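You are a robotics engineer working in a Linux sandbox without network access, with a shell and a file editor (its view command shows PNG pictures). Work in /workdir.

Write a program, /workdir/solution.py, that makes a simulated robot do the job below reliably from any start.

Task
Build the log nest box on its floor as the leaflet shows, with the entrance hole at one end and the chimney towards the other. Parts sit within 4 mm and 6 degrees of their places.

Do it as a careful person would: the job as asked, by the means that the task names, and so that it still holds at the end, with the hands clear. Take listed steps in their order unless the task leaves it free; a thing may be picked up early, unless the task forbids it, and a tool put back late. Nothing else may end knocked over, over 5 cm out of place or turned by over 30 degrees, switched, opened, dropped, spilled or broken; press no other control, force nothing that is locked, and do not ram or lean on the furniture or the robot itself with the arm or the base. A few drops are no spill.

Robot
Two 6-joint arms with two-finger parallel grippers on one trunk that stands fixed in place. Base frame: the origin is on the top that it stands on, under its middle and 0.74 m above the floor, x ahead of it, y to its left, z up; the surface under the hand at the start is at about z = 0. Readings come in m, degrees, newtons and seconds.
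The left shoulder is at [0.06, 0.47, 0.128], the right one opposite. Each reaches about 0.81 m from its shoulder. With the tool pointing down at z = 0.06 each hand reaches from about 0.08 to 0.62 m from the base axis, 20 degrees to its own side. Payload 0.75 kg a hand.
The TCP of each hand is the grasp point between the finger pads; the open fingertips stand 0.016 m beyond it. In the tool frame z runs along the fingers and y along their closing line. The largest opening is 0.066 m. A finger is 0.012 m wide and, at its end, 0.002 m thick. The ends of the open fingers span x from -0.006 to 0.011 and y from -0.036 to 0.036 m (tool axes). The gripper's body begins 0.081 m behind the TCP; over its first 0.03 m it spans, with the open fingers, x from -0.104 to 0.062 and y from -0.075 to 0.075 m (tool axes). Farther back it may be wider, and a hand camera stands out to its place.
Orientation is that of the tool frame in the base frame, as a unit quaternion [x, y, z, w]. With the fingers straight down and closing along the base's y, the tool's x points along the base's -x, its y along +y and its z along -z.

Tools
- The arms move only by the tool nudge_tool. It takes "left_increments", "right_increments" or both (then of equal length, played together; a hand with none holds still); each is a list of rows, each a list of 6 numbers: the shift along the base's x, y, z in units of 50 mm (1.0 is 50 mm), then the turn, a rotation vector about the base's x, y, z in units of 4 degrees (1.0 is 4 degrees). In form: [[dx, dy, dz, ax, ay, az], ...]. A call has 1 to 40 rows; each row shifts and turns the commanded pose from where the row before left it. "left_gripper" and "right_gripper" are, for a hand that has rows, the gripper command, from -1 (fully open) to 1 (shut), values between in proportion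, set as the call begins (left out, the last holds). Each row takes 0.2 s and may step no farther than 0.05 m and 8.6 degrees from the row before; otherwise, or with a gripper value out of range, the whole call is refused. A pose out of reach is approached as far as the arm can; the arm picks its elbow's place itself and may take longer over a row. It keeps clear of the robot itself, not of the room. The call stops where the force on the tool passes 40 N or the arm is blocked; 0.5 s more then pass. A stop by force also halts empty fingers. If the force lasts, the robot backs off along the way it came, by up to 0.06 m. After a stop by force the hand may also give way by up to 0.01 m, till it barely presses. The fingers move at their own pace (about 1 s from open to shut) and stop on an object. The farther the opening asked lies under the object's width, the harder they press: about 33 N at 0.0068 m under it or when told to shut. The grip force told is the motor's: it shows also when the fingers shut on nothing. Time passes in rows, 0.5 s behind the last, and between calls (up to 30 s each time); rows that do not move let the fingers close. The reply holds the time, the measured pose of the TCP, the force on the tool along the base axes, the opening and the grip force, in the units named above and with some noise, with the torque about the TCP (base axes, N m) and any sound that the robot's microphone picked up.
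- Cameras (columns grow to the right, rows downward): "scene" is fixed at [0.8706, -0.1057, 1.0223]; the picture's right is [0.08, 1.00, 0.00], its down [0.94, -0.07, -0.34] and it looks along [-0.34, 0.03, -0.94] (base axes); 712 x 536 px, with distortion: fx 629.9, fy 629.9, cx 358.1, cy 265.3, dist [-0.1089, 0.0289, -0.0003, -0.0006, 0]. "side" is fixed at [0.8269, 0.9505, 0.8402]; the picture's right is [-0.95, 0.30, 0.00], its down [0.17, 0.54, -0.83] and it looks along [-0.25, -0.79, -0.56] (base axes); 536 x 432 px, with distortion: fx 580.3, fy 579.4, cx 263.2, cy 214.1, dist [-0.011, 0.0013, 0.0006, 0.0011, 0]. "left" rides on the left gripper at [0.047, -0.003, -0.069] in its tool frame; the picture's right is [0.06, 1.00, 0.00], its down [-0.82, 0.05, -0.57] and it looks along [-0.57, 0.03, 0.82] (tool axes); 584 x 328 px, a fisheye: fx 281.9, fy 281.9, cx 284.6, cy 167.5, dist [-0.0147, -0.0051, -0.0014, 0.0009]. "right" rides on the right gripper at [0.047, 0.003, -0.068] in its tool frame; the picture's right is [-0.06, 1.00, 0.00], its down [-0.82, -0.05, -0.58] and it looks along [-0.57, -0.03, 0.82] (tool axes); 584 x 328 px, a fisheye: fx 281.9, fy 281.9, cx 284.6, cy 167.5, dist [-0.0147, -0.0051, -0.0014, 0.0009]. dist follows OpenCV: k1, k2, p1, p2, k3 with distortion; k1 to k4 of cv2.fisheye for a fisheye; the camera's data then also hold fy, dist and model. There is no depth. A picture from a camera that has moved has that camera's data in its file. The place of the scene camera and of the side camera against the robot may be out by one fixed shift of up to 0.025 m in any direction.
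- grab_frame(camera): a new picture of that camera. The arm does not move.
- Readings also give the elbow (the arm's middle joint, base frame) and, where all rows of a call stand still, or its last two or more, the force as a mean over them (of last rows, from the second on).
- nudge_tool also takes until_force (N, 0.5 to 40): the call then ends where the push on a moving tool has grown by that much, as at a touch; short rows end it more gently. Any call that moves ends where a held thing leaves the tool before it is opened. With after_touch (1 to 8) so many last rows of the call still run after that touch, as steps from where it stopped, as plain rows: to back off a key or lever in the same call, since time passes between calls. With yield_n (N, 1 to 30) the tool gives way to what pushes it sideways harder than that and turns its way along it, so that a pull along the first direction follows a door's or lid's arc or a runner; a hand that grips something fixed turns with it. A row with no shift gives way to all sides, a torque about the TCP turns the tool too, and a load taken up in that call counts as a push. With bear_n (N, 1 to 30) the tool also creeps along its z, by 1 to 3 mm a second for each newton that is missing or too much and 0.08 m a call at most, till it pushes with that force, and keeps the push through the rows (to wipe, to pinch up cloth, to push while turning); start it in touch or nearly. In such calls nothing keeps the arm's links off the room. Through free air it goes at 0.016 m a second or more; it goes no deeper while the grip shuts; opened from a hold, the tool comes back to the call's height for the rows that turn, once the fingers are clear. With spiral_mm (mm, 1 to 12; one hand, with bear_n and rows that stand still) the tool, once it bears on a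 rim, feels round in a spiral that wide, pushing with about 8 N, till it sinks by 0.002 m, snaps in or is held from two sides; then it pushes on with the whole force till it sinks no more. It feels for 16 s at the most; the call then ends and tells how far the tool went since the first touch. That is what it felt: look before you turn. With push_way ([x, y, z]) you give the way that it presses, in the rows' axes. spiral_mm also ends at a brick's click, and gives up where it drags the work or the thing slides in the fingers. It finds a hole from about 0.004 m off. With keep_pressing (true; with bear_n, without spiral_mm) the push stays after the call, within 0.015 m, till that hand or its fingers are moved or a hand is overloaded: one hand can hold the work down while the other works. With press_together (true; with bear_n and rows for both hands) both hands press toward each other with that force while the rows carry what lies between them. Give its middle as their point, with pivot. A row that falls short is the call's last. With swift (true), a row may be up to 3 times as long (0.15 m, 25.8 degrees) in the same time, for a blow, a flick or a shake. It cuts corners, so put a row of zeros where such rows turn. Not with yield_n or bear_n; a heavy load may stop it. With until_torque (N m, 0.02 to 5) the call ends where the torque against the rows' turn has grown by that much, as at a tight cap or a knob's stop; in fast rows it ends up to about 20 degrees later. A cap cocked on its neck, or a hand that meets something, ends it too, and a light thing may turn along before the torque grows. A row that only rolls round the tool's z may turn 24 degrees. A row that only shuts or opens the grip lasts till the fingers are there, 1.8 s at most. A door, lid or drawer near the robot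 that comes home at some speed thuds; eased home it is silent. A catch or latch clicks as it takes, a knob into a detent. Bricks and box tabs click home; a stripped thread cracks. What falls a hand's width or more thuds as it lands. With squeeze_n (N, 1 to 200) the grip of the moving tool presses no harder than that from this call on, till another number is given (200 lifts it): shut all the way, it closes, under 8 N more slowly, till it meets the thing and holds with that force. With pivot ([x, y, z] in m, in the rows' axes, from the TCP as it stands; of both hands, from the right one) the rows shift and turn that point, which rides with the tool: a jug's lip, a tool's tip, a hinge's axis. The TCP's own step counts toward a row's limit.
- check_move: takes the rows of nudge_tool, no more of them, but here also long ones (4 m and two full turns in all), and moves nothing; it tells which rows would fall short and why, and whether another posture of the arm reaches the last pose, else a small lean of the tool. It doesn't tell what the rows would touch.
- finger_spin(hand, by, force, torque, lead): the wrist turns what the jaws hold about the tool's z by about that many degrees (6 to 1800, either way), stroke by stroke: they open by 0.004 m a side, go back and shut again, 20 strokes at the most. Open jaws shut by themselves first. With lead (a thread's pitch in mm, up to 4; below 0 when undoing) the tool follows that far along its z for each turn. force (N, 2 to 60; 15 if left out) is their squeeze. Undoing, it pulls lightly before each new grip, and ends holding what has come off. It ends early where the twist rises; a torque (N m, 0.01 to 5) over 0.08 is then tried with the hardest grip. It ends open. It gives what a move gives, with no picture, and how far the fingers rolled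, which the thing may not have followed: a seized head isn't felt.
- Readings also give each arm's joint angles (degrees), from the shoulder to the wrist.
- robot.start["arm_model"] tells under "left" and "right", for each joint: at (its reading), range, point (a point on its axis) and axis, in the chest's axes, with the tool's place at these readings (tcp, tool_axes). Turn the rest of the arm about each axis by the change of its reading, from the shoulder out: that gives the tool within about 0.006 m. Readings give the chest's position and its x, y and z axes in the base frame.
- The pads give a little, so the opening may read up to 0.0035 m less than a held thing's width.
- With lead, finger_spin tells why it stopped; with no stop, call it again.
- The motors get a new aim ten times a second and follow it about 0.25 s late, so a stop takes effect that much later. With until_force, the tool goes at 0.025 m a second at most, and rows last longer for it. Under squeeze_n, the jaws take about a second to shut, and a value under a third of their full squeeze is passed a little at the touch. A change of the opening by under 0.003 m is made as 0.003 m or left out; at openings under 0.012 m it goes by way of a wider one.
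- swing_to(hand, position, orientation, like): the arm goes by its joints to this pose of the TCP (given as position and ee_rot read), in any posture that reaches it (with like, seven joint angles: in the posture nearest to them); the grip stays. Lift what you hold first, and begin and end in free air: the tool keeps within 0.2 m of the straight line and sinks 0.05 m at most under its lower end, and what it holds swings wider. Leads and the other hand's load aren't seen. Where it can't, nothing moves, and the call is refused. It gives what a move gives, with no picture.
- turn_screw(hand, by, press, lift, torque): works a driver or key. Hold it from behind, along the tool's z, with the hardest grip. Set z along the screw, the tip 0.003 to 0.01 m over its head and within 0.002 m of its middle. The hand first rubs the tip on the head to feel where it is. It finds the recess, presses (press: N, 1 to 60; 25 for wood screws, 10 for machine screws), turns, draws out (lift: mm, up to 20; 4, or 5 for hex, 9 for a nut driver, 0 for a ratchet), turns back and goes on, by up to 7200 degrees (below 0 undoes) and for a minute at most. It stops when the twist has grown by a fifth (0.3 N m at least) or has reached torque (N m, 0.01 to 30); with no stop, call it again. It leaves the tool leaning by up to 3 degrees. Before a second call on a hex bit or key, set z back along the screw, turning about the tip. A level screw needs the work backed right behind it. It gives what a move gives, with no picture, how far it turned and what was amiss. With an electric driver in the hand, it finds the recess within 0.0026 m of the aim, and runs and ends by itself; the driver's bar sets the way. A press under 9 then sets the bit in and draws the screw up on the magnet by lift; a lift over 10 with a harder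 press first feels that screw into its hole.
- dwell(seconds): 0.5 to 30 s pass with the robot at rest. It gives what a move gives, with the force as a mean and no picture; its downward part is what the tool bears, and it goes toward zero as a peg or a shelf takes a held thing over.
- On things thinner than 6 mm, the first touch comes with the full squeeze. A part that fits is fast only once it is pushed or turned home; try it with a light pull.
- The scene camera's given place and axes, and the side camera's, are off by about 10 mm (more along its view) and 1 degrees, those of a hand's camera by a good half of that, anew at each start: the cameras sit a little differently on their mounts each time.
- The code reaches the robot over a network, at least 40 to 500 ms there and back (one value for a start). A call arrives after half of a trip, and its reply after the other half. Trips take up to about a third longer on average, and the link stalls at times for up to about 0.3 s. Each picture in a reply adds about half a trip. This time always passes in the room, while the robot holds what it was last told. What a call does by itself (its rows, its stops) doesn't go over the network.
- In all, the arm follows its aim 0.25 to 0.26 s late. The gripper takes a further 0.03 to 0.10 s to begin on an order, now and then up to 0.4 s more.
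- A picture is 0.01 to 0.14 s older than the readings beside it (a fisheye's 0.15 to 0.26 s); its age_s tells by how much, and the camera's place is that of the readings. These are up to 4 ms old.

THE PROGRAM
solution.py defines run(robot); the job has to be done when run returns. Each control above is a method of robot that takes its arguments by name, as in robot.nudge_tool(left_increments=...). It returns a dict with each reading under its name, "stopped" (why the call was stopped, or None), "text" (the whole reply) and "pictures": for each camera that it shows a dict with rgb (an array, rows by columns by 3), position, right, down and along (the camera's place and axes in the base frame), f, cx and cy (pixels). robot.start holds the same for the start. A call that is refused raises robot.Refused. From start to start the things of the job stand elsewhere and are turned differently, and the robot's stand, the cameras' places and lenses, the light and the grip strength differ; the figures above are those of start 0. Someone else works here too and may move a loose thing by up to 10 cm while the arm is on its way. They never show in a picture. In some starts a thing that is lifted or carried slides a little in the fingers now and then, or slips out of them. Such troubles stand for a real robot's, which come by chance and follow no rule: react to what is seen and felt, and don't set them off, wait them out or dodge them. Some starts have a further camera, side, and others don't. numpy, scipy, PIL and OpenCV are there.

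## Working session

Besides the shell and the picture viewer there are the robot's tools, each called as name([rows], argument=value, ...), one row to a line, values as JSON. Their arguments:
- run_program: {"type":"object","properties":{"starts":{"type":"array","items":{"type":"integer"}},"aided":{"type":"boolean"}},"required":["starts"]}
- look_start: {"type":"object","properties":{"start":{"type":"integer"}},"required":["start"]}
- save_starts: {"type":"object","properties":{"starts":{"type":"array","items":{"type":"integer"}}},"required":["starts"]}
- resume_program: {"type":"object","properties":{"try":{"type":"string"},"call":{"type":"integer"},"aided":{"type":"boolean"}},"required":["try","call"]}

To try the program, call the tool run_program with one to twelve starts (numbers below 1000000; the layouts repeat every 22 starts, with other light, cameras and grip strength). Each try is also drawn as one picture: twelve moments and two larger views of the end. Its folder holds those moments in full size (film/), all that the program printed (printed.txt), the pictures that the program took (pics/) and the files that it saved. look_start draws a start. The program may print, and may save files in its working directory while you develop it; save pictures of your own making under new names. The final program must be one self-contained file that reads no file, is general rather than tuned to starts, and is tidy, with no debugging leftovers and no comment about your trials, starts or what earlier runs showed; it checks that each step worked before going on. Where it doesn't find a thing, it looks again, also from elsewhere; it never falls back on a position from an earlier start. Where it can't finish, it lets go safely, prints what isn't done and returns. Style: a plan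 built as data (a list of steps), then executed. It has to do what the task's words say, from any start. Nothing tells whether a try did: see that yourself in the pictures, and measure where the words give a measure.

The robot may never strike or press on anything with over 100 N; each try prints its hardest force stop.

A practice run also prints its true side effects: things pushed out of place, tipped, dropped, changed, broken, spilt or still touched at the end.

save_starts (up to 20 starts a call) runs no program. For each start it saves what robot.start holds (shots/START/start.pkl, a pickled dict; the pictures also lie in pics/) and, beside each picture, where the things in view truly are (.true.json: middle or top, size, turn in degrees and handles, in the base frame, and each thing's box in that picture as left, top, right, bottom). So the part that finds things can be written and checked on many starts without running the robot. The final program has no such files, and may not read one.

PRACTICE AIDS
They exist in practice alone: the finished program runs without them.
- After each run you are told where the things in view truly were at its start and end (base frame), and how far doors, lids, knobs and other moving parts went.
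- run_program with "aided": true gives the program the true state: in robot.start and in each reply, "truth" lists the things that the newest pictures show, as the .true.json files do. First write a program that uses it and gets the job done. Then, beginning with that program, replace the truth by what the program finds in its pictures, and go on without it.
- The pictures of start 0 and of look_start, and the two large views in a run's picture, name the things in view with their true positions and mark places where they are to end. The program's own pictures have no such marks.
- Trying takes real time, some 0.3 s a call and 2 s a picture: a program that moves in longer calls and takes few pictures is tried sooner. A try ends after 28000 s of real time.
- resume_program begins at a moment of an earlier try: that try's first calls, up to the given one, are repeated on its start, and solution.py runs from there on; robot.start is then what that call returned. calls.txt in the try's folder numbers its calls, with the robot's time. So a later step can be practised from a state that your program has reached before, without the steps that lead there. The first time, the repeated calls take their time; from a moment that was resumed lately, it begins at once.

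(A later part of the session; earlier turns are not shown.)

```bash
cd /workdir && cat src/c_views.py
```

```text
# ---------------------------------------------------------------- pictures, and fitting poses to them

def likeness(rgb, colour, shade=1.0):
    """From 0 to 1: how well pixels suit a colour, which may lie in shade with that share of the light."""
    red, green, blue = np.moveaxis(np.log(rgb + 4), -1, 0)
    a, b, spread_a, spread_b, slope, dark, light = np.moveaxis(TINTS[colour], -1, 0)
    redder, bluer = red - green - a, blue - green - b
    lit, shaded = (np.maximum(0, np.maximum(np.log(dark * share + 4) - green, green - np.log(light + 4))) / 0.15
                   for share in (1, shade))
    off_hue = (redder / spread_a) ** 2 + ((bluer - slope * redder) / spread_b) ** 2
    off_light = np.minimum(lit ** 2, 2 + shaded ** 2)
    return (1 / (1 + (off_hue + off_light) / 6) ** 2).astype(np.float32)


def developed(rgb, balance):
    """The balanced picture, with burnt-out reds and greens raised as far as the blue beside them suggests."""
    red, green, blue = np.moveaxis(rgb * balance, -1, 0)
    burnt, warmth = np.clip((rgb - 220.0) / 20, 0, 1), np.maximum(1, (green + 1) / (blue + 1))
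    green = green * warmth ** (0.35 * burnt[..., 1])
    return np.float32(np.dstack([red + burnt[..., 0] * np.maximum(0, green * warmth ** 0.6 - red), green, blue]))


def sample(image, pixels):
    where = pixels.reshape(pixels.shape[0], -1, 2).astype(np.float32)
    values = cv2.remap(image, where, None, cv2.INTER_LINEAR, borderMode=cv2.BORDER_REPLICATE)
    return values.reshape(pixels.shape[:-1] + image.shape[2:])


def camera_pose(picture):
    axes = np.column_stack([picture["right"], picture["down"], picture["along"]])
    return pose(picture["position"], Rotation.from_matrix(axes).as_matrix())


class Outline:
    """Points where a picture should show a border between two colours."""

    def __init__(self, **columns):
        self.__dict__.update(columns)

    def keep(self, chosen):
        return Outline(**{name: column[chosen] for name, column in self.__dict__.items()})


class View:
    """A picture with its lens, the camera's pose in the room, and the robot's parts that are in the way."""

    def __init__(self, picture, balance=1.0):
        self.image = developed(picture["rgb"], balance)
        self.size = np.array(self.image.shape[1::-1])
        self.focal = np.array([picture["f"], picture.get("fy", picture["f"])])
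        self.centre = np.array([picture["cx"], picture["cy"]])
        self.fisheye = picture.get("model") == "fisheye"
        self.lens = np.array(picture.get("dist", np.zeros(5)), float)
        self.T = camera_pose(picture)
        self.riding, self.screens, self.maps = [], [], {}
        self.subjects, self.weight = None, 1.0

    def map(self, colour, blur=1.2):
        if (colour, blur) not in self.maps:
            self.maps[colour, blur] = cv2.GaussianBlur(likeness(self.image, colour), (0, 0), blur)
        return self.maps[colour, blur]

    def project(self, local):
        x, y, z = np.moveaxis(local, -1, 0)
        k = self.lens
        if self.fisheye:
            radius = np.maximum(np.hypot(x, y), 1e-9)
            angle = np.arctan2(radius, z)
            scale = angle * np.polyval([*k[3::-1], 1], angle ** 2) / radius
            return np.stack([x * scale, y * scale], -1) * self.focal + self.centre
        x, y = x / np.maximum(z, MM), y / np.maximum(z, MM)
        r2 = np.minimum(x * x + y * y, 1.0)
        scale = 1 + r2 * (k[0] + r2 * (k[1] + r2 * k[4]))
        flat = [x * scale + 2 * k[2] * x * y + k[3] * (r2 + 2 * x * x),
                y * scale + k[2] * (r2 + 2 * y * y) + 2 * k[3] * x * y]
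        return np.stack(flat, -1) * self.focal + self.centre

    def pixels(self, points):
        return self.project(apply(inverse(self.T), points))

    def holds(self, pixels):
        inside = ((pixels > 3) & (pixels < self.size - 4)).all(-1)
        return inside & (np.linalg.norm(pixels - self.centre, axis=-1) < 275) if self.fisheye else inside

    def rays(self, pixels):
        matrix = np.array([[self.focal[0], 0, self.centre[0]], [0, self.focal[1], self.centre[1]], [0, 0, 1]])
        undistort = cv2.fisheye.undistortPoints if self.fisheye else cv2.undistortPoints
        flat = undistort(np.array(pixels, float).reshape(-1, 1, 2), matrix, self.lens).reshape(-1, 2)
        return unit(np.column_stack([flat, np.ones(len(flat))])) @ self.T[:3, :3].T

    def cast(self, things, rays):
        in_the_way = self.screens + [Thing(thing.kind, self.T @ thing.T) for thing in self.riding]
        return cast(things + in_the_way, self.T[:3, 3], rays)

    def render(self, things, low, high, stride):
        """A grid of pixels, and the depth, the colour and the number of the thing that each should show."""
        pixels = np.stack(np.meshgrid(*map(np.arange, low, high, (stride, stride))), -1)
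        depth, colour, owner = (column.reshape(pixels.shape[:2]) for column in self.cast(things, self.rays(pixels)))
        return pixels, depth, np.where(self.holds(pixels), colour, HIDDEN), owner

    def outline(self, things, spacing=5, subjects=None, blind=(FINGER, HIDDEN)):
        eye, pixel = self.T[:3, 3], 1 / self.focal[0]
        parts = []
        for thing in subjects or self.subjects or things:
            shape, number = thing.shape, things.index(thing)
            towards = apply(inverse(thing.T), eye) - shape.points
            size = np.linalg.norm(towards, axis=1) * pixel
            stride = np.maximum(1, np.round(spacing * size / MM)).astype(int)
            k = np.flatnonzero(((shape.count + stride // 2) % stride == 0) & (shape.inset > 1.2 * size))
            k = k[((towards[k] * shape.front[k]).sum(1) > 0) | ((towards[k] * shape.back[k]).sum(1) > 0)]
            tangents = shape.tangents[k] @ thing.T[:3, :3].T
            parts.append((apply(thing.T, shape.points[k]), tangents, np.full(len(k), number)))
        point, tangent, owner = map(np.concatenate, zip(*parts))
        ray = unit(point - eye)
        line = Outline(point=point, tangent=tangent, owner=owner, ray=ray, depth=np.linalg.norm(point - eye, axis=1),
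                       pixel=self.pixels(point), side=unit(np.cross(ray, tangent)) * pixel)
        line = line.keep(self.holds(line.pixel) & (ray @ self.T[:3, 2] > 0.3))

        def beside(step):
            found = self.cast(things, np.vstack([line.ray - step * line.side, line.ray + step * line.side]))
            return [column.reshape(2, -1) for column in found]

        depth, (line.before, line.after), owner = beside(0.02)
        in_shadow = (owner[0] != owner[1]) & (depth.max(0) < line.depth + 1.2 * MM)
        line = line.keep((depth.min(0) > line.depth - 0.7 * MM) & (line.before != line.after) & ~in_shadow
                         & ~np.isin(line.before, blind) & ~np.isin(line.after, blind))
        _, (before, after), _ = beside(2.5)
        line = line.keep((before == line.before) & (after == line.after))
        along = unit(self.pixels(line.point + 1e-5 * line.tangent) - line.pixel)
        normal = along[:, ::-1] * (-1, 1)
        aside = self.pixels(line.point + 0.01 * line.side * line.depth[:, None])
        stretch = ((aside - line.pixel) * normal).sum(1) / 0.01
        line.normal = normal * np.sign(stretch)[:, None]
        line.pull = line.side * (np.abs(stretch) / line.depth / pixel ** 2)[:, None]
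        return line

    def measure(self, line, reach):
        """How many pixels beside each point its border truly lies, and how far to trust that."""
        if not len(line.pixel):
            return np.zeros(0), np.zeros(0)
        steps = np.arange(-reach - 3, reach + 4)
        across = line.pixel[:, None] + steps[:, None] * line.normal[:, None]
        along = line.normal[:, None, ::-1] * (1, -1)
        profile = sum(sample(self.image, across + k * along) for k in (-1, 0, 1)) / 3
        before, after = (profile[:, :-6] + profile[:, 1:-5]) / 2, (profile[:, 5:-1] + profile[:, 6:]) / 2
        suits, first, second = 1.0, line.before[:, None], line.after[:, None]
        for rgb, own, other in (before, first, second), (after, second, first):
            crevice = 0.4 * (other == PINE) * (rgb[..., 1] < 40)
            suits *= np.where(own == ANY, 1 - 0.9 * likeness(rgb, other), np.maximum(likeness(rgb, own, 0.3), crevice))
        change = unit(after - before)
        slope = profile[:, 2:] - profile[:, :-2]
        early, here, late = ((slope[:, k:k + 2 * reach + 1] * change).sum(2) for k in (1, 2, 3))
        score = np.sqrt(suits) * np.minimum(here / 40, 1) * ((here >= early) & (here > late) & (suits > 0.02))
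        score = score * np.exp(-0.5 * (steps[3:-3] / (reach + 1)) ** 2)
        row, best = np.arange(len(score)), score.argmax(1)
        window = (profile[row[:, None], best[:, None] + np.arange(7)] * change[row, best][:, None]).sum(2)
        rise = np.maximum(np.diff(window, axis=1), 0) ** 2
        offset = best - reach + rise @ (np.arange(6) - 2.5) / (rise.sum(1) + 1e-6)
        return offset, self.weight * np.minimum(1, 2.5 * score[row, best]) * (score[row, best] > 0.06)


@dataclass
class Tie:
    """What is known beforehand: the item's pose is near offset, taken from the base's pose if there is a base."""
    item: object
    offset: np.ndarray
    doubt: np.ndarray
    base: object = None

    def rows(self, columns):
        J = np.zeros((6, 6 * len(columns)))
        J[:, columns[self.item]] = np.eye(6)
        expected = self.offset if self.base is None else self.base.T @ self.offset
        if self.base in columns:
            J[:, columns[self.base]] = -np.eye(6)
            J[:3, columns[self.base]][:, 3:] = cross_matrix(expected[:3, 3] - self.base.T[:3, 3])
        scale = np.linalg.inv(np.linalg.cholesky(self.doubt))
        return scale @ J, scale @ gap(expected, self.item.T)


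class Support:
    """How well a fit is borne out: by what share of the outline, in all and for the worst way of sliding."""

    def __init__(self, normals, found, doubt):
        self.expected, self.found, self.doubt = len(found), found.sum(), doubt
        self.share = self.found / (self.expected + 2)
        borne_out, in_all = (part.T @ part + 3 * np.eye(3) for part in (normals[found], normals))
        self.weakest = eigh(borne_out, in_all, eigvals_only=True)[0]
        self.good = self.found >= 8 and self.share > 0.4 and self.weakest > 0.3
        self.doubtful = self.expected >= 15 and not self.good
        self.poor = self.doubtful and (self.share < 0.33 or self.weakest < 0.22)


def edge_rows(view, things, line, columns):
    """How the outline moves in the picture when the camera or a thing moves."""
    J = np.zeros((len(line.pixel), 6 * len(columns)))
    for item, own, sign in [(view, slice(None), -1)] + [(thing, line.owner == n, 1) for n, thing in enumerate(things)]:
        if item in columns:
            pull, lever = line.pull[own], line.point[own] - item.T[:3, 3]
            J[own, columns[item]] = sign * np.hstack([pull, np.cross(lever, pull)])
    return J


def solve(J, offset, trust, prior, wanted, reach):
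    """The step that suits most of the measured offsets, its covariance, and which offsets it suits."""
    step = np.zeros(J.shape[1])
    for tolerance in reach, reach / 2, max(reach / 4, 0.5), max(reach / 4, 0.5):
        weighted = J.T * (trust / (1 + ((offset - J @ step) / tolerance) ** 2))
        doubt = np.linalg.inv(weighted @ J + prior.T @ prior)
        step = doubt @ (weighted @ offset + prior.T @ wanted)
    return step, doubt, (trust > 0) & (np.abs(offset - J @ step) < 1.2)


def fit(views, things, ties, reaches, subjects=None):
    """Moves the tied cameras and things until their outlines lie on the borders in the pictures."""
    columns = {tie.item: slice(6 * n, 6 * n + 6) for n, tie in enumerate(ties)}
    for reach in reaches:
        lines = [view.outline(things, 5 if reach < 6 else 8, subjects) for view in views]
        offset, trust = map(np.concatenate, zip(*(view.measure(line, reach) for view, line in zip(views, lines))))
        J = np.vstack([edge_rows(view, things, line, columns) for view, line in zip(views, lines)])
        prior, wanted = map(np.concatenate, zip(*(tie.rows(columns) for tie in ties)))
        step, doubt, found = solve(J, offset, trust, prior, wanted, reach)
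        for item, column in columns.items():
            item.T = moved(item.T, step[column])
    owner = np.concatenate([line.owner for line in lines])
    source = np.repeat(np.arange(len(views)), [len(line.owner) for line in lines])
    normals = unit(np.vstack([line.pull for line in lines]))
    return {item: Support(normals[numbers == n], found[numbers == n], doubt[columns[item], columns[item]])
            for group, numbers in ((things, owner), (views, source)) for n, item in enumerate(group) if item in columns}


def best_motion(views, lines, colours, stack, blur):
    """The motion of the outlines after which the colours suit their own sides best and the opposite ones least."""
    score = np.zeros(len(stack))
    for view, line in zip(views, lines):
        line = line.keep(np.isin(line.before, colours) | np.isin(line.after, colours))
        line = line.keep(slice(None, None, 1 + len(line.pixel) // 150))
        pixels = view.pixels(line.point @ stack[:, :3, :3].transpose(0, 2, 1) + stack[:, None, :3, 3])
        for colour in colours:
            inward = (1 + blur) * line.normal * (1.0 * (line.after == colour) - (line.before == colour))[:, None]
            own = inward.any(1)
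            if own.any():
                inside, outside = (sample(view.map(colour, blur), pixels[:, own] + k * inward[own]) for k in (1, -1))
                score += (inside - outside).sum(1)
    return stack[score.argmax()]


def search(views, things, item, doubt, count, riders=()):
    """Tries poses that the doubt allows for a camera, or a thing with its riders, ever nearer to the best so far."""
    random = np.random.default_rng(0)
    for scale, blur, number in (1.3, 3, count), (0.45, 2, count // 4), (0.15, 1.2, count // 4):
        steps = random.normal(size=(number, 6)) @ np.linalg.cholesky(doubt).T * scale
        steps[0] = 0
        stack = motions(item.T[:3, 3], steps)
        if item in views:
            item.T = inverse(best_motion([item], [item.outline(things, 9)], [RED, PINE, SLATE], stack, blur)) @ item.T
        else:
            colours = [colour for colour in set(item.shape.colours) if colour < ANY]
            lines = [view.outline(things, 5, [item, *riders]) for view in views]
            motion = best_motion(views, lines, colours, stack, blur)
            for thing in item, *riders:
                thing.T = motion @ thing.T


def find_mount(shots, mount):
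    """The camera's pose on its hand, from the fingers' outlines in pictures with known openings."""
    hand, views = shift(z=1), [view for view, _ in shots]

    def outlines(camera):
        for view, width in shots:
            view.T = camera
            yield view.outline(gripper(hand, width), 8, blind=(HIDDEN,))

    shifts = np.array(list(itertools.product(*[np.arange(-16, 17, 2) * MM] * 3, [0], [0], [0])))
    motion = best_motion(views, list(outlines(hand @ mount)), [FINGER], motions(np.zeros(3), shifts), 2)
    camera = inverse(motion) @ hand @ mount
    prior = np.linalg.inv(np.linalg.cholesky(spread(8, 0.7)))
    for reach in 6, 4, 3, 2, 2:
        lines = list(outlines(camera))
        offset, trust = map(np.concatenate, zip(*(view.measure(line, reach) for view, line in zip(views, lines))))
        J = np.vstack([edge_rows(view, [], line, {view: slice(6)}) for view, line in zip(views, lines)])
        camera = moved(camera, solve(J, offset, trust, prior, prior @ gap(hand @ mount, camera), reach)[0])
    return inverse(hand) @ camera
```

```bash
cd /workdir && cat src/d_finding.py
```

```text
# ---------------------------------------------------------------- finding things in a picture

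BOARD_TOP = 12 * MM
FEET = {"log": 0.8 * MM, "ridge pole": 0.4 * MM}
CELL = 3 * MM
AREA = np.stack(np.meshgrid(np.arange(0.06, 0.86, CELL), np.arange(-0.8, 0.8, CELL), indexing="ij"), -1)

# The ways in which each kind of thing can lie.
UPRIGHT, TIPPED = np.eye(4), turn("x", 90)
RESTS = {kind: [UPRIGHT] for kind in ("board", "leaflet", "floor", "roof")}
RESTS.update({kind: [UPRIGHT, TIPPED] for kind in ("log", "plain gable", "entrance gable", "ridge pole", "chimney")})
ROLLS = {"log": [UPRIGHT, TIPPED], "ridge pole": [UPRIGHT, TIPPED], "chimney": [UPRIGHT, TIPPED, turn("y", 90)]}
FIXTURES = "board", "leaflet", "floor"


def white_balance(rgb):
    """The gains that give the board, seen round the red parts, its usual colour."""
    rgb = cv2.blur(rgb.astype(np.float32), (3, 3))
    red = cv2.morphologyEx(np.uint8(rgb[..., 0] > 1.75 * rgb[..., 1] + 8), cv2.MORPH_OPEN, np.ones((4, 4)))
    away = cv2.distanceTransform(1 - red, cv2.DIST_L2, 3)
    around = rgb[(away > 6) & (away < 16)]
    around = around[(around[:, 0] > 1.08 * around[:, 1]) & (around[:, 0] < 1.6 * around[:, 1])]
    return BOARD_RGB / np.median(around, axis=0) if len(around) > 200 else np.ones(3)


def levelled(T):
    """The pose after the least turn that sets one of its axes upright."""
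    axis = T[:3, np.abs(T[2, :3]).argmax()]
    hinge = np.cross(axis, (0, 0, np.sign(axis[2])))
    return moved(T, [0, 0, 0, *unit(hinge) * np.arcsin(np.linalg.norm(hinge))])


def lay(thing, board):
    """Lowers a thing on to the board or the table. Tells whether it is sure to lie level there."""
    corners = apply(thing.T, thing.shape.corners)
    on_board = np.zeros(9, bool)
    if board is not None and thing.kind != "board":
        local = apply(inverse(board.T), np.vstack([corners, thing.middle]))
        on_board = (np.abs(local[:, :2]) < board.shape.high[:2]).all(1)
    thing.T = shift(z=BOARD_TOP * on_board[-1] + FEET.get(thing.kind, 0) - corners[:, 2].min()) @ thing.T
    level = on_board.all() or not on_board.any() or thing.kind in ("floor", "leaflet")
    thing.doubt = spread((10, 10, 0.3), (0.15, 0.15, 5)) if level else spread((10, 10, 3), (2, 2, 5))
    return level


def probes(kind, rest):
    """Groups of points on a lying thing that show one colour, and groups beside it that lack its main colour."""
    thing = Thing(kind, rest)
    corners = apply(rest, thing.shape.corners)
    low, high = corners.min(0), corners.max(0)
    xs, ys = (np.linspace(a + 4 * MM, b - 4 * MM, int(np.clip((b - a) / (6 * MM), 3, 25)) | 1)
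              for a, b in zip(low[:2], high[:2]))
    eye = np.array([0, 0, 100.0])
    rays = unit(np.array([(x, y, 0) for x in xs for y in ys]) - eye)
    depth, colours, owner = cast([thing], eye, rays)
    points = (eye + rays * depth[:, None] + (0, 0, BOARD_TOP * (kind not in ("board", "leaflet")) - low[2]))[owner == 0]
    colours = colours[owner == 0]
    groups = [(colour, True, points[(colours == colour) & ((points[:, 0] > 0) == half)])
              for colour in set(colours) if colour < ANY for half in (False, True)]
    main = np.bincount(colours[colours < ANY]).argmax()
    for outward in np.vstack([np.eye(3)[:2], -np.eye(3)[:2]]):
        rim = points[points @ outward > (points @ outward).max() - MM]
        groups.append((main, False, rim + outward * (12 * MM + (high - low).max() / 60)))
    most = 18 if (high - low).max() < 0.3 else 90
    return [(colour, shows, np.random.default_rng(0).permutation(group)[:most if shows else most // 3])
            for colour, shows, group in groups if len(group)]


def sightings(view, known, kind, rest, board):
    """Poses at which the colours that the known things leave unexplained suit this kind of thing, best first."""
    *_, colour, owner = view.render(known, (0, 0), view.size, 2)
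    explained = (owner >= 0) & (colour != BOARD) | np.isin(colour, (FINGER, HIDDEN))
    taken = cv2.resize(np.float32(explained), tuple(view.size))
    groups, margin, maps = probes(kind, rest), int(0.55 / CELL), {}

    def seen_from_above(colour, level):
        if (colour, level) not in maps:
            pixels = view.pixels(np.dstack([AREA, np.full(AREA.shape[:2], level * 6 * MM)]))
            free = (1 - sample(taken, pixels)) * view.holds(pixels)
            seen = free * sample(view.map(colour), pixels) + (1 - free) * 0.2
            maps[colour, level] = np.pad(seen, margin, constant_values=0.2)
        return maps[colour, level]

    rows, columns = AREA.shape[:2]
    score, yaw = np.zeros((2, rows, columns), np.float32)
    for degrees in range(-30, 31, 3) if kind == "leaflet" else range(-180, 180, 5):
        product = 1.0
        for colour, shows, points in groups:
            cells = np.round(apply(turn("z", degrees), points) / (CELL, CELL, 6 * MM)).astype(int) + (margin, margin, 0)
            mean = sum(seen_from_above(colour, k)[i:i + rows, j:j + columns] for i, j, k in cells) / len(cells)
            product *= mean if shows else 1 - 0.7 * mean
        yaw[product > score] = degrees
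        score = np.maximum(score, product)
    score **= 1 / (len(groups) - 4)
    if board is not None:
        outside = (np.abs((AREA - board.T[:2, 3]) @ board.T[:2, :2]) - board.shape.high[:2]).max(2)
        score *= np.clip(1.2 - outside / 0.3, 0, 1)
    while score.max() > 0.15:
        i, j = np.unravel_index(score.argmax(), score.shape)
        yield shift(*AREA[i, j]) @ turn("z", yaw[i, j]) @ rest
        score[max(i - 6, 0):i + 7, max(j - 6, 0):j + 7] = 0


def suitability(rgb, colours):
    return np.where(colours == ANY, 0.35, likeness(rgb, colours, 0.3))


def preference(views, known, thing, rival=None):
    """From -1 to 1: how much better the pictures suit a thing than a rival, or nothing, where the two differ."""
    values = [np.zeros(20)]
    for view in views:
        box = view.pixels(np.vstack([apply(each.T, each.shape.corners) for each in (thing, rival) if each]))
        low, high = np.maximum(box.min(0), 0), np.minimum(box.max(0), view.size)
        if (high - low > 2).all():
            stride = max(1.5, np.sqrt(np.prod(high - low) / 4000))
            pixels, _, own, _ = view.render(known + [thing], low, high, stride)
            _, _, other, _ = view.render(known + [rival] * bool(rival), low, high, stride)
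            differ = (own != other) & (own != HIDDEN) & (other != HIDDEN)
            rgb = sample(view.image, pixels)[differ]
            values.append(suitability(rgb, own[differ]) - suitability(rgb, other[differ]))
    return np.concatenate(values).mean()


def peg_shows(view, roof):
    """From -1 to 1: whether the picture shows the outline of a roof's peg against that roof."""
    line = view.outline([roof], 2)
    line = line.keep(((line.before == PINE) | (line.after == PINE)) & (line.before != ANY) & (line.after != ANY))
    _, trust = view.measure(line, 2)
    return np.where(trust > 0, 1, -1).sum() / (len(trust) + 25)


def patches(shape):
    """Points spread over a body's skin, the way that each faces, and its colour."""
    size = shape.high - shape.low
    counts = np.maximum(2, np.round(size / np.sqrt(size @ np.roll(size, 1) / 110))).astype(int)
    grid = [low + extent * (np.arange(count) + 0.5) / count for low, extent, count in zip(shape.low, size, counts)]
    found = []
    for normal in np.vstack([np.eye(3), -np.eye(3)]):
        plane = np.array(list(itertools.product(*([0] if n else line for n, line in zip(normal, grid)))))
        rays = unit(plane - 100 * normal)
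        near, way, colour = shape.cast(100 * normal, rays)
        found += [(100 * normal + ray * far, normal, tint) for ray, far, tint in zip(rays[near], way, colour)
                  if far < np.inf and tint < ANY]
    return map(np.array, zip(*found))


def novelty(view, known, colours):
    """On a coarse grid: how much better each pixel suits these colours than the known things, and their depth."""
    pixels, depth, expected, _ = view.render(known, (0, 0), view.size, 2)
    rgb, open_to_view = sample(view.image, pixels), (expected != HIDDEN) & (expected != FINGER)
    gains = np.zeros((ANY, *depth.shape), np.float32)
    for colour in colours:
        gain = (likeness(rgb, colour, 0.3) - suitability(rgb, expected)) * open_to_view
        gains[colour] = cv2.GaussianBlur(gain, (0, 0), 0.8)
    return gains, np.minimum(depth, 9)


def blots(view, gain, depth, size):
    """Points in the room behind the blots of a gain that are no wider than that size."""
    _, labels, boxes, _ = cv2.connectedComponentsWithStats(np.uint8(cv2.erode(gain, np.ones((2, 2))) > 0.3))
    rows, columns = np.nonzero((labels > 0) & (boxes[labels, 2:4].max(2) * 2 * depth / view.focal[0] < 1.5 * size))
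    if not len(rows):
        return []
    rays = view.rays(2 * np.column_stack([columns, rows]))
    return list(view.T[:3, 3] + rays * (depth[rows, columns, None] - 25 * MM))


def relief(things):
    """The height of what lies in each cell of the area."""
    eye = np.array([0.4, 0, 100])
    rays = unit(np.insert(AREA, 2, 0, 2).reshape(-1, 3) - eye)
    return (eye[2] + rays[:, 2] * cast(things, eye, rays)[0]).reshape(AREA.shape[:2])


def tumble(views, known, kind, near, reach):
    """The pose in which a fallen thing, resting on whatever lies there, best explains what the known things don't."""
    shape, random = SHAPES[kind], np.random.default_rng(0)
    points, normals, colours = patches(shape)
    maps, main = [novelty(view, known, set(colours)) for view in views], np.bincount(colours).argmax()
    size = np.linalg.norm(shape.high - shape.low)
    seeds = [seed for view, (gains, depth) in zip(views, maps) for seed in blots(view, gains[main], depth, size)
             if (np.abs(seed - near)[:2] < reach).all()]
    if not seeds:
        return None
    ground, centre = relief(known), points.mean(0)

    def ranking(R, at):
        """Drops the poses on to the relief, and ranks them by the colours seen and by how firmly they rest."""
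        levers, facing = (np.float32(vectors @ R.transpose(0, 2, 1)) for vectors in (points - centre, normals))
        cells = (levers[..., :2] + at[:, None, :2] - AREA[0, 0]) / CELL + 0.5
        i, j = np.clip(cells, 0, np.array(ground.shape) - 1).astype(int).T
        gaps = levers[..., 2] - ground[i.T, j.T]
        at[:, 2] = -gaps.min(1)
        sides = [np.where(sign * levers[..., k] > 0, gaps, 1).min(1) for k in (0, 1) for sign in (1, -1)]
        wobble = np.max(sides, axis=0) + at[:, 2]
        score, skin = -wobble / (70 * MM), levers + np.float32(at[:, None])
        for view, (gains, depth) in zip(views, maps):
            towards = np.float32(view.T[:3, 3]) - skin
            far = np.linalg.norm(towards, axis=2)
            u, v = np.clip(view.pixels(skin) / 2 + 0.5, 0, np.array(depth.shape[::-1]) - 1).astype(int).T
            shown = np.maximum(0, (facing * towards).sum(2) / far) * (far < depth[v.T, u.T] + 8 * MM)
            score += (shown * gains[colours, v.T, u.T]).sum(1) * 4 / (len(points) * len(views))
        return np.argsort(-score)

    count = 10000
    tilts = Rotation.from_rotvec(random.normal(size=(count, 3)) * random.choice([0, 10, 25, 45], (count, 1)) * DEG)
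    yaws = Rotation.from_rotvec(random.uniform(-np.pi, np.pi, (count, 1)) * (0, 0, 1))
    R = (yaws * tilts).as_matrix() @ random.choice(RESTS[kind], count)[:, :3, :3]
    at = random.choice(seeds, count) - (R @ (random.choice(points[colours == main], count) - centre)[..., None])[..., 0]
    for scale in 14, 10, 7, 4, 2:
        best = np.repeat(ranking(R, at)[:60], 40)
        steps = random.normal(size=(len(best), 6)) * scale * np.repeat([MM, DEG], 3)
        steps *= random.uniform(size=(len(best), 1))
        R, at = Rotation.from_rotvec(steps[:, 3:]).as_matrix() @ R[best], at[best] + steps[:, :3]
    best = ranking(R, at)[0]
    return Thing(kind, pose(at[best] - R[best] @ centre, R[best]), spread(5, 5))


def refine(views, known, thing, board):
    """Fits a thing that lies roughly so to the pictures. Tells what share of its outline they bear out."""
    lay(thing, board)
    degrees = 0.7 / np.linalg.norm(thing.shape.high - thing.shape.low)
    search(views, known + [thing], thing, spread((6, 6, 0.01), (0.01, 0.01, degrees)), 1200)
    lay(thing, board)
    return fit(views, known + [thing], [Tie(thing, thing.T, thing.doubt)], (3, 2, 2), [thing])[thing].share


def fallen(views, known, kind, board, near, reach):
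    """The ways in which a fallen thing may lie, each with the share of its outline that the pictures bear out."""
    rough = tumble(views, known, kind, near, reach)
    for roll in ROLLS.get(kind, [UPRIGHT]) + [turn("x", 45), turn("x", -45)] * (kind in ROLLS) if rough else []:
        thing, flat = replace(rough, T=rough.T @ roll), Thing(kind, levelled(rough.T @ roll))
        if lay(flat, board) and abs(flat.middle[2] - thing.middle[2]) < 4 * MM and distance(flat.T, thing.T)[1] < 6:
            yield refine(views[-1:], known, flat, board), flat
        else:
            support = fit(views, known + [thing], [Tie(thing, thing.T, spread(3, 4))], (5, 3, 2, 2), [thing])
            yield 0.85 * support[thing].share, thing


def likeliest(views, known, tried, count=1, least=0.35):
    """Up to count of the tried things that outline and colours bear out best, and that overlap no others."""
    tried = [(share, preference(views, known, thing), thing) for share, thing in tried if share > least]
    found = []
    for share, colouring, thing in sorted(tried, key=lambda entry: -entry[0] * entry[1]):
        core = apply(thing.T, 0.7 * thing.shape.skin) + 0.3 * thing.middle - 0.3 * thing.T[:3, 3]
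        depth = min((other.shape.clearance(apply(inverse(other.T), core), MM)
                     for other in known + found if other.kind != "board"), default=0)
        coloured = colouring > (0 if thing.kind in FIXTURES else min(0.2, 0.8 - share))
        if len(found) < count and coloured and (depth > -2 * MM or thing.kind == "roof"):
            thing.T = thing.T @ turn("x", 180 * (thing.kind in ROLLS and thing.T[2, 2] < 0))
            found.append(thing)
    return found


def find(view, known, kind, count, board, any_way_up=True, least=0.35):
    """Up to count things of a kind that the picture shows besides the known ones."""
    tried = []
    if any_way_up and board and kind not in FIXTURES:
        tried += fallen([view], known, kind, board, board.middle, (0.32, 0.62))
    for rest in RESTS[kind][:1 + any_way_up]:
        own = []
        for T in sightings(view, known, kind, rest, board):
            if len(own) == count + 4:
                break
            if all(np.linalg.norm((other.T - T)[:2, 3]) > 30 * MM for share, other in own if share > 0.5):
                thing = Thing(kind, T)
                own.append((refine([view], known, thing, board), thing))
        tried += own
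    return likeliest([view], known, tried, count, least)
```

```bash
cd /workdir && python3 dev/ov.py runs/028_start154 566 568 570 574 595 617 && cat src/f_bench.py
```

```text
# ---------------------------------------------------------------- the bench: what lies where, and free ways through it

STOCK = {"board": 1, "floor": 1, "roof": 1, "log": 12, "leaflet": 1,
         "plain gable": 1, "entrance gable": 1, "ridge pole": 1, "chimney": 1}
OTHER_GABLE = {"plain gable": "entrance gable", "entrance gable": "plain gable"}
TABLE = Thing("table", np.eye(4))
STEEP, SHALLOW = (45, 60, 75), (15, 30, 45)
SURE = spread((1, 1, 0.3), (0.15, 0.15, 0.5))
SEATED, JUST_LET_GO, ROUGHLY = spread((0.45, 0.45, 0.2), (0.15, 0.15, 0.3)), spread(2, 2), spread(3, 3)


class Bench:
    def __init__(self, robot):
        self.robot = robot
        self.arms = left, right = Arm(robot, "left"), Arm(robot, "right")
        left.other, right.other = right, left
        self.things, self.built, self.missing = [], {}, dict(STOCK)
        self.covered, self.suspects, self.failures = set(), set(), []
        self.cameras = [camera for camera in ("scene", "side") if camera in robot.start["pictures"]]
        self.evidence, self.hunted = {"gable": 0, "roof": 0}, False
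        self.balance, self.fixed, self.overview, self.close_up = {}, {}, None, None

    def the(self, kind):
        return next((thing for thing in self.things if thing.kind == kind), None)

    def holder(self, thing):
        return next((arm for arm in self.arms if arm.load is thing), None)

    def besides(self, *these):
        return [thing for thing in self.things if thing not in these]

    def lying(self, *but):
        return [thing for thing in self.besides(*but) if not self.holder(thing)]

    def loose(self):
        return [thing for thing in self.lying(*self.built) if thing.kind not in FIXTURES]

    def nearest_first(self, point):
        return sorted(self.arms, key=lambda arm: np.linalg.norm(arm.shoulder - point))

    # -- pictures

    def grab(self, camera):
        return self.robot.grab_frame(camera=camera)["pictures"][camera]

    def fixed_view(self, camera):
        picture = self.grab(camera)
        if camera not in self.balance:
            self.balance[camera] = white_balance(picture["rgb"])
        view = View(picture, self.balance[camera])
        view.screens = [part for arm in self.arms for part in arm.body() + [Thing("base", pose(arm.shoulder))]]
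        if camera in self.fixed:
            view.T = self.fixed[camera]
        elif self.things:
            tie = Tie(view, view.T, spread(25, 1.2))
            search([view], self.things, view, tie.doubt, 20000)
            fit([view], self.things, [tie], (6, 4, 3, 2, 2))
            self.fixed[camera] = view.T
        return view

    def box_view(self):
        """The box from above, which shows best how its parts stand over one another."""
        view = self.fixed_view("scene")
        view.subjects, view.weight = [*self.built, *(arm.load for arm in self.arms if arm.load)], 2.5
        return view

    def hand_view(self, arm, picture, q):
        arm.note(camera_pose(picture) @ inverse(arm.read_mount), q)
        view = View(picture, self.balance[arm.side])
        view.T = arm.tool() @ arm.mount
        view.riding, view.screens = gripper(inverse(arm.mount), arm.width)[:2], arm.other.body()
        return view

    def look(self, *arms):
        """Takes a picture with each of these hands and fits all poses to them. Tells how each thing is borne out."""
        views, floor = {arm: self.hand_view(arm, self.grab(arm.side), arm.q) for arm in arms}, self.the("floor")
        at_the_box = self.built and any(np.linalg.norm((arm.tool() - floor.T)[:2, 3]) < 0.12 for arm in arms)
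        support = self.adjust(views, self.box_view() if at_the_box else None)
        if any(support[thing].doubtful and support[thing].expected > 30 for thing in self.loose() + [floor]):
            self.glance()
        return support

    def tie(self, thing, views=(), slack=0):
        """A held thing is tied to its hand's camera, a built one to the part below, and any other to where it lay."""
        arm, base = self.holder(thing), self.built.get(thing)
        if arm in views:
            tool = arm.tool()
            A = carried(thing.T[:3, 3] - apply(tool, PINCH))
            doubt = A @ spread((2, 0.4, 2), (2, 3, 0.8), tool[:3, :3]) @ A.T
            return Tie(thing, inverse(arm.mount) @ arm.grip, doubt * (1 + 8 * slack), views[arm])
        if base:
            return Tie(thing, inverse(base.T) @ thing.T, thing.doubt + slack * spread(4, 3), base)
        return Tie(thing, thing.T, (spread(3, 2) if arm else thing.doubt) + slack * spread((8, 8, 0), (0, 0, 5)))

    def adjust(self, views, from_above=None):
        pictures, before = list(views.values()), {thing: thing.T for thing in self.things}
        ties = {thing: self.tie(thing, views) for thing in self.things}
        for upset in False, True:
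            for thing, T in before.items():
                thing.T = T
            for arm, view in views.items():
                view.T = arm.tool() @ arm.mount
                ties[view] = Tie(view, view.T, arm.camera_doubt())
                if upset or np.trace(ties[view].doubt[3:, 3:]) > (1.5 * DEG) ** 2:
                    search([view], self.lying(), view, ties[view].doubt, 20000)
                    if arm.load:
                        arm.load.T = view.T @ ties[arm.load].offset
            support = fit(pictures, self.things, list(ties.values()), (9, 5, 3, 2, 2))
            if all(support[view].expected < 60 or support[view].share > 0.4 for view in pictures) or upset:
                break
            for arm in views:
                arm.forget(0, 4)
        if from_above and not any(support[thing].poor for thing in from_above.subjects if thing not in self.covered):
            ties[from_above] = Tie(from_above, from_above.T, spread(3, 0.2))
            fit(pictures + [from_above], self.things, list(ties.values()), (4, 3, 2, 2))
        for thing in self.things:
            if (support[thing].poor if thing in self.built else support[thing].doubtful) and thing not in self.covered:
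                support[thing] = self.recapture(pictures, self.tie(thing, views, 1), 4000) or support[thing]
        self.take_in(views, support, before)
        return support

    def recapture(self, pictures, tie, count):
        """Searches as far as its tie allows for a thing with all that is built on it. Gives its support if found."""
        group = [tie.item]
        for thing, base in self.built.items():
            group += [thing] * (base in group)
        before, ties = [thing.T for thing in group], [tie] + [self.tie(thing) for thing in group[1:]]
        search(pictures, self.things, tie.item, tie.doubt, count, group[1:])
        support = fit(pictures, self.things, ties, (6, 4, 2, 2), group)[tie.item]
        pinned_down = support.found >= 20 and np.trace(support.doubt[:3, :3]) < (3 * MM) ** 2
        if support.good and support.share > 0.55 and pinned_down:
            return support
        for thing, T in zip(group, before):
            thing.T = T
        return None

    def take_in(self, views, support, before):
        """Keeps what a fit has borne out, and undoes the rest."""
        for arm, view in views.items():
            if not support[view].poor:
                arm.learn(view.T, support[view].doubt)
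            if arm.load and support[arm.load].good:
                arm.grip = arm.mount @ inverse(view.T) @ arm.load.T
        box_seen = any(support[thing].good for thing in self.built)
        for thing in self.things:
            arm, seated = self.holder(thing), self.built.get(thing)
            if arm:
                thing.T = arm.tool() @ arm.grip
            elif support[thing].good and seated:
                thing.doubt = SEATED
                self.suspects.discard(thing)
            elif support[thing].good:
                self.settle(thing, support[thing].doubt)
            elif not (box_seen and thing in self.built):
                thing.T = before[thing]
            if seated and support[thing].poor and support[thing].expected > 40:
                self.suspects.add(thing)
            if support[thing].good and not (arm and thing.kind == "roof"):
                self.tell_apart(thing, list(views.values()))
        self.close_up = next(iter(views.values()))

    def tell_apart(self, thing, views):
        """Gathers evidence on which gable has the entrance, or at which end of the roof its peg stands."""
        matter = thing.kind.split()[-1]
        if self.evidence.get(matter, np.inf) < 2.5:
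            rival = (replace(thing, T=thing.T @ turn("z", 180)) if matter == "roof"
                     else replace(thing, kind=OTHER_GABLE[thing.kind]))
            evidence = self.evidence[matter] + preference(views, self.besides(thing), thing, rival)
            if matter == "roof":
                evidence += sum(peg_shows(view, thing) - peg_shows(view, rival) for view in views)
            self.evidence[matter] = abs(evidence)
            if evidence < 0:
                thing.T = rival.T
            if evidence < 0 and matter == "gable":
                self.missing.update({kind: self.missing[other] for kind, other in OTHER_GABLE.items()})
                for gable in self.things:
                    gable.kind = OTHER_GABLE.get(gable.kind, gable.kind)

    def settle(self, thing, doubt):
        """Takes a thing that lies level to rest exactly so."""
        resting = Thing(thing.kind, levelled(thing.T))
        level = lay(resting, self.the("board"))
        metres, degrees = distance(resting.T, thing.T)
        if level and metres < 2 * MM and degrees < 2.5:
            thing.T, thing.doubt = resting.T, SURE + doubt * np.outer(*[(1, 1, 0, 0, 0, 1)] * 2)
        else:
            thing.doubt = spread(1, 0.7) + doubt

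    # -- finding what is missing

    def unbuild(self, thing):
        below = self.built.pop(thing, None)
        self.built = {other: below if base is thing else base for other, base in self.built.items()}

    def lose(self, thing):
        self.things.remove(thing)
        self.unbuild(thing)
        self.missing[thing.kind] += 1
        self.hunted = False

    def place_anew(self, thing, found):
        thing.T, thing.doubt = found.T, found.doubt
        if thing.kind == "roof":
            self.evidence["roof"] = 0

    def seek(self, view, kinds=STOCK, any_way_up=True):
        for kind in filter(self.missing.get, kinds):
            for found in find(view, self.things, kind, self.missing[kind], self.the("board"), any_way_up):
                self.things.append(found)
                self.place_anew(found, found)
                self.missing[kind] -= 1

    def glance(self, camera="scene"):
        """Checks with a fixed camera that the things still lie where they did, and looks for those that don't."""
        view = self.overview = self.fixed_view(camera)
        before = {thing: thing.T for thing in self.things}
        ties = [Tie(view, view.T, spread(3, 0.2))] + [Tie(thing, thing.T, spread(1.5, 1)) for thing in self.things]
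        support = fit([view], self.things, ties, (3, 2))
        self.fixed[camera] = view.T
        for thing, T in before.items():
            thing.T = T
        floor, shoved = self.the("floor"), spread((45, 45, 0.01), (0.01, 0.01, 12))
        if support[floor].poor and self.recapture([view], Tie(floor, floor.T, shoved), 30000):
            floor.doubt = spread((10, 10, 0.3), (0.15, 0.15, 5))
        suspects = [thing for thing in self.loose() if support[thing].doubtful]
        while suspects:
            known, thing = self.besides(*suspects), suspects.pop()
            thing.doubt = thing.doubt + ROUGHLY
            for found in find(view, known, thing.kind, 1, self.the("board"), least=0.45):
                self.place_anew(thing, found)
        self.seek(view)

    def peer(self, point, far=0.24):
        """Looks at a point from above with the nearest free hand that can."""
        for arm in self.nearest_first(point):
            postures = [] if arm.load else list(self.viewpoints(arm, point, (far, far + 0.08), STEEP, 50 * MM))
            if postures:
                steepest = min(postures, key=lambda q: arm.strain(q) + 2 * (arm.tool(q) @ arm.mount)[2, 2])
                self.travel(arm, steepest, FULL_WIDTH)
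                return self.look(arm)
        return None

    def examine(self, thing):
        """Settles from the latest pictures how a thing lies, be it flat or aslant. Tells whether it is there at all."""
        views, known = [self.overview, self.close_up], self.besides(thing)
        flat = [replace(thing, T=levelled(thing.T) @ roll) for roll in ROLLS.get(thing.kind, [UPRIGHT])]
        tried = [(refine(views[1:], known, variant, self.the("board")), variant) for variant in flat]
        if max(share for share, _ in tried) < 0.8:
            tried += fallen(views, known, thing.kind, self.the("board"), thing.middle, 0.1)
        for found in likeliest(views[1:], known, tried):
            thing.T = min((found.T @ twin for twin in HALF_TURNS), key=lambda T: distance(T, thing.T)[1])
            self.settle(thing, spread(1, 1))
            return True
        return False

    def inspect(self):
        """Takes a close look at each top part that seems to have left the box, and at each roughly placed thing."""
        hidden = self.covered if self.the("roof") else self.suspects
        for thing in [thing for thing in self.built if thing in self.suspects - hidden]:
            if all(self.peer(thing.middle, far) and thing in self.suspects for far in (0.2, 0.3)):
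                self.lose(thing)
        self.suspects.clear()
        for thing in self.loose() + [self.the("floor")]:
            if thing.doubt[0, 0] > 0.7 * ROUGHLY[0, 0]:
                if self.peer(thing.middle) and thing.kind != "floor" and not self.examine(thing):
                    self.lose(thing)
                thing.doubt = np.minimum(thing.doubt, 0.6 * ROUGHLY)

    def hunt(self):
        """Looks for what is missing with the fixed cameras, and then with the hands' from all over the table."""
        for arm in self.arms:
            self.park(arm)
        for camera in self.cameras:
            if any(self.missing.values()):
                self.glance(camera)
                self.inspect()
        for x, y in itertools.product((0, 0.2, -0.2), (0, 0.3, -0.3, 0.55, -0.55)):
            if any(self.missing.values()) and self.peer(apply(self.the("board").T, np.array([x, y, 0])), 0.3):
                self.seek(self.close_up)
                self.inspect()
        self.hunted = True

    def first_sight(self, camera):
        """Finds the things with a fixed camera, whose height and tilt are fitted to their known sizes."""
        view = self.overview = self.fixed_view(camera)
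        self.seek(view, ("board", "floor", "roof", "log"), False)
        if self.things:
            ties = [Tie(view, view.T, spread(20, 1.2))] + [Tie(thing, thing.T, thing.doubt) for thing in self.things]
            fit([view], self.things, ties, (6, 4, 3, 2, 2))
        self.fixed[camera] = view.T
        self.seek(view, ("leaflet", "log", "ridge pole", "chimney"), False)
        self.seek(view)
        for thing in self.things:
            thing.doubt = np.minimum(thing.doubt, ROUGHLY)

    def calibrate(self, arm):
        """Looks over the arm's side of the board from several postures, to learn where camera and tool truly are."""
        board, floor = self.the("board"), self.the("floor")
        ends = [apply(board.T, np.array([0, y, BOARD_TOP])) for y in (-0.33, 0.33)]
        end = min(ends, key=lambda point: np.linalg.norm(point - arm.shoulder))
        shots, postures = [], []
        for share, opening in (0.35, 66), (0, 40), (0.4, 24), (0.8, 66), (1, 44):
            free = self.viewpoints(arm, floor.middle + share * (end - floor.middle), (0.3, 0.38), STEEP, 70 * MM)
            if postures:
                free = sorted(free, key=lambda q: arm.strain(q) - np.minimum(np.abs(q - postures), 0.8).sum(1).min())
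            else:
                free = sorted(free, key=lambda q: arm.strain(q) + 3 * (arm.tool(q) @ arm.mount)[2, 2])
            for q in free[:1]:
                self.travel(arm, q, opening * MM)
                shots.append((self.grab(arm.side), arm.width))
                postures.append(arm.q)
        balances = [white_balance(picture["rgb"]) for picture, _ in shots]
        self.balance[arm.side] = np.median(balances, axis=0)
        mounts = [inverse(arm.frames(q)[-1]) @ camera_pose(picture) for (picture, _), q in zip(shots, postures)]
        arm.read_mount = moved(mounts[0], np.mean([gap(mount, mounts[0]) for mount in mounts], axis=0))
        views = [(View(picture, self.balance[arm.side]), width) for picture, width in shots]
        arm.mount = find_mount(views, arm.read_mount)
        for (picture, arm.width), q in zip(shots, postures):
            self.adjust({arm: self.hand_view(arm, picture, q)})

    # -- free postures and ways

    def room(self, arm, q, opening=None, most=40 * MM):
        """The room that arm and load have in that posture: from the things, and from the other arm, which gets more."""
        body, load = arm.body(q, opening), arm.cargo(q)
        from_things = min(clearance(body[:3] + load, self.lying() + [TABLE], most),
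                          3 * clearance(body[3:], self.lying(), most / 3))
        from_arm = clearance(body + load, arm.other.body() + arm.other.cargo(), most + 10 * MM)
        return np.array([from_things, max(from_arm - 10 * MM, from_arm / 2)])

    def headroom(self, T, opening):
        """How far the fingers stay above the board and the table, up to a few millimetres."""
        return clearance(gripper(T, opening)[:2], [self.the("board"), TABLE], 3 * MM)

    def viewpoints(self, arm, point, distances, elevations, room):
        """Free postures in which the hand's camera sees a point beside the fingertips."""
        away = point - arm.shoulder
        bearing = np.arctan2(away[1], away[0]) / DEG
        for azimuth, elevation, far, flip in itertools.product((-70, -35, 0, 35, 70), elevations, distances, (0, 180)):
            sight = tool_pose(*point, bearing + azimuth, 90 - elevation) @ shift(z=-far) @ turn("z", flip)
            q = arm.joints_for(sight @ turn("y", 18) @ pose(-arm.mount[:3, 3]))
            if arm.strain(q) < 1.5 and self.room(arm, q, FULL_WIDTH, room).min() > room - MM:
                yield q

    def way(self, arm, goal, opening):
        """Postures that lead to the goal: up by the shoulder, across and down, if need be after backing out."""
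        opening, usual = max(opening or 0, arm.width), np.array([6, 9]) * MM

        def clear(a, b, need):
            count = 2 + int(np.abs(b - a) @ (0.6, 0.6, 0.4, 0.2, 0.2, 0.12) / (20 * MM))
            return all((self.room(arm, q, opening, np.max(need) + MM) >= need).all() for q in np.linspace(a, b, count))

        def exits(q):
            room, back = self.room(arm, q, opening, 12 * MM), arm.joints_for(arm.tool(q) @ shift(z=-80 * MM))
            need = np.where(room > 0, usual * room / (12 * MM), -1)
            return [(q, need)] + ([(back, usual)] if arm.strain(back) < np.inf and clear(q, back, need) else [])

        if self.room(arm, goal, opening).min() <= 0:
            return None
        for margin, *ends in itertools.product((20 * MM, 12 * MM), exits(arm.q), exits(goal)):
            for level in 0, 0.08, 0.11, 0.14, 0.18, 0.22, 0.27, 0.33, 0.40, 0.47:
                tops = [arm.lifted(q, level) for q, _ in ends]
                if clear(*tops, margin) and all(clear(q, top, need) for (q, need), top in zip(ends, tops)):
                    way = [arm.q, ends[0][0], *tops, ends[1][0], goal]
                    return [q for last, q in zip(way, way[1:]) if q is not last]
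        return None

    def travel(self, arm, goal, opening=None, make_room=True):
        make_room = make_room and not arm.other.load
        way = None if make_room and self.apart(arm, goal) < 35 * MM else self.way(arm, goal, opening)
        if way is None and make_room:
            self.park(arm.other, False)
            way = self.way(arm, goal, opening)
        if way is None and not np.array_equal(goal, self.parked(arm)):
            self.park(arm, False)
            way = self.way(arm, goal, opening)
        if way is None:
            raise Trouble(f"the {arm.side} arm finds no free way")
        arm.move(*way, opening=opening)

    @staticmethod
    def apart(arm, q):
        """How near the arm and its load come to the other arm and its load in that posture, or a little below it."""
        others = arm.other.body() + arm.other.cargo()
        postures = q, arm.raised(q, -50 * MM)
        return min(clearance(arm.body(posture) + arm.cargo(posture), others) for posture in postures)

    @staticmethod
    def parked(arm):
        outward = np.sign(arm.shoulder[1]) * 40
        return arm.inverse_kinematics(shift(*arm.shoulder[:2]) @ turn("z", outward) @ tool_pose(0.31, 0, 0.28, lean=10))

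    def park(self, arm, make_room=True):
        if np.abs(arm.q - self.parked(arm)).max() > 3 * DEG:
            self.travel(arm, self.parked(arm), make_room=make_room)

    def survey(self):
        for arm in self.arms:
            arm.move(arm.raised(arm.q, 80 * MM), self.parked(arm), opening=FULL_WIDTH)
        for camera in self.cameras:
            if not (self.the("board") and self.the("floor")):
                self.first_sight(camera)
        if not (self.the("board") and self.the("floor")):
            raise Trouble("the board with the floor on it is not to be seen")
        for arm in self.arms:
            self.calibrate(arm)
            self.park(arm)
```

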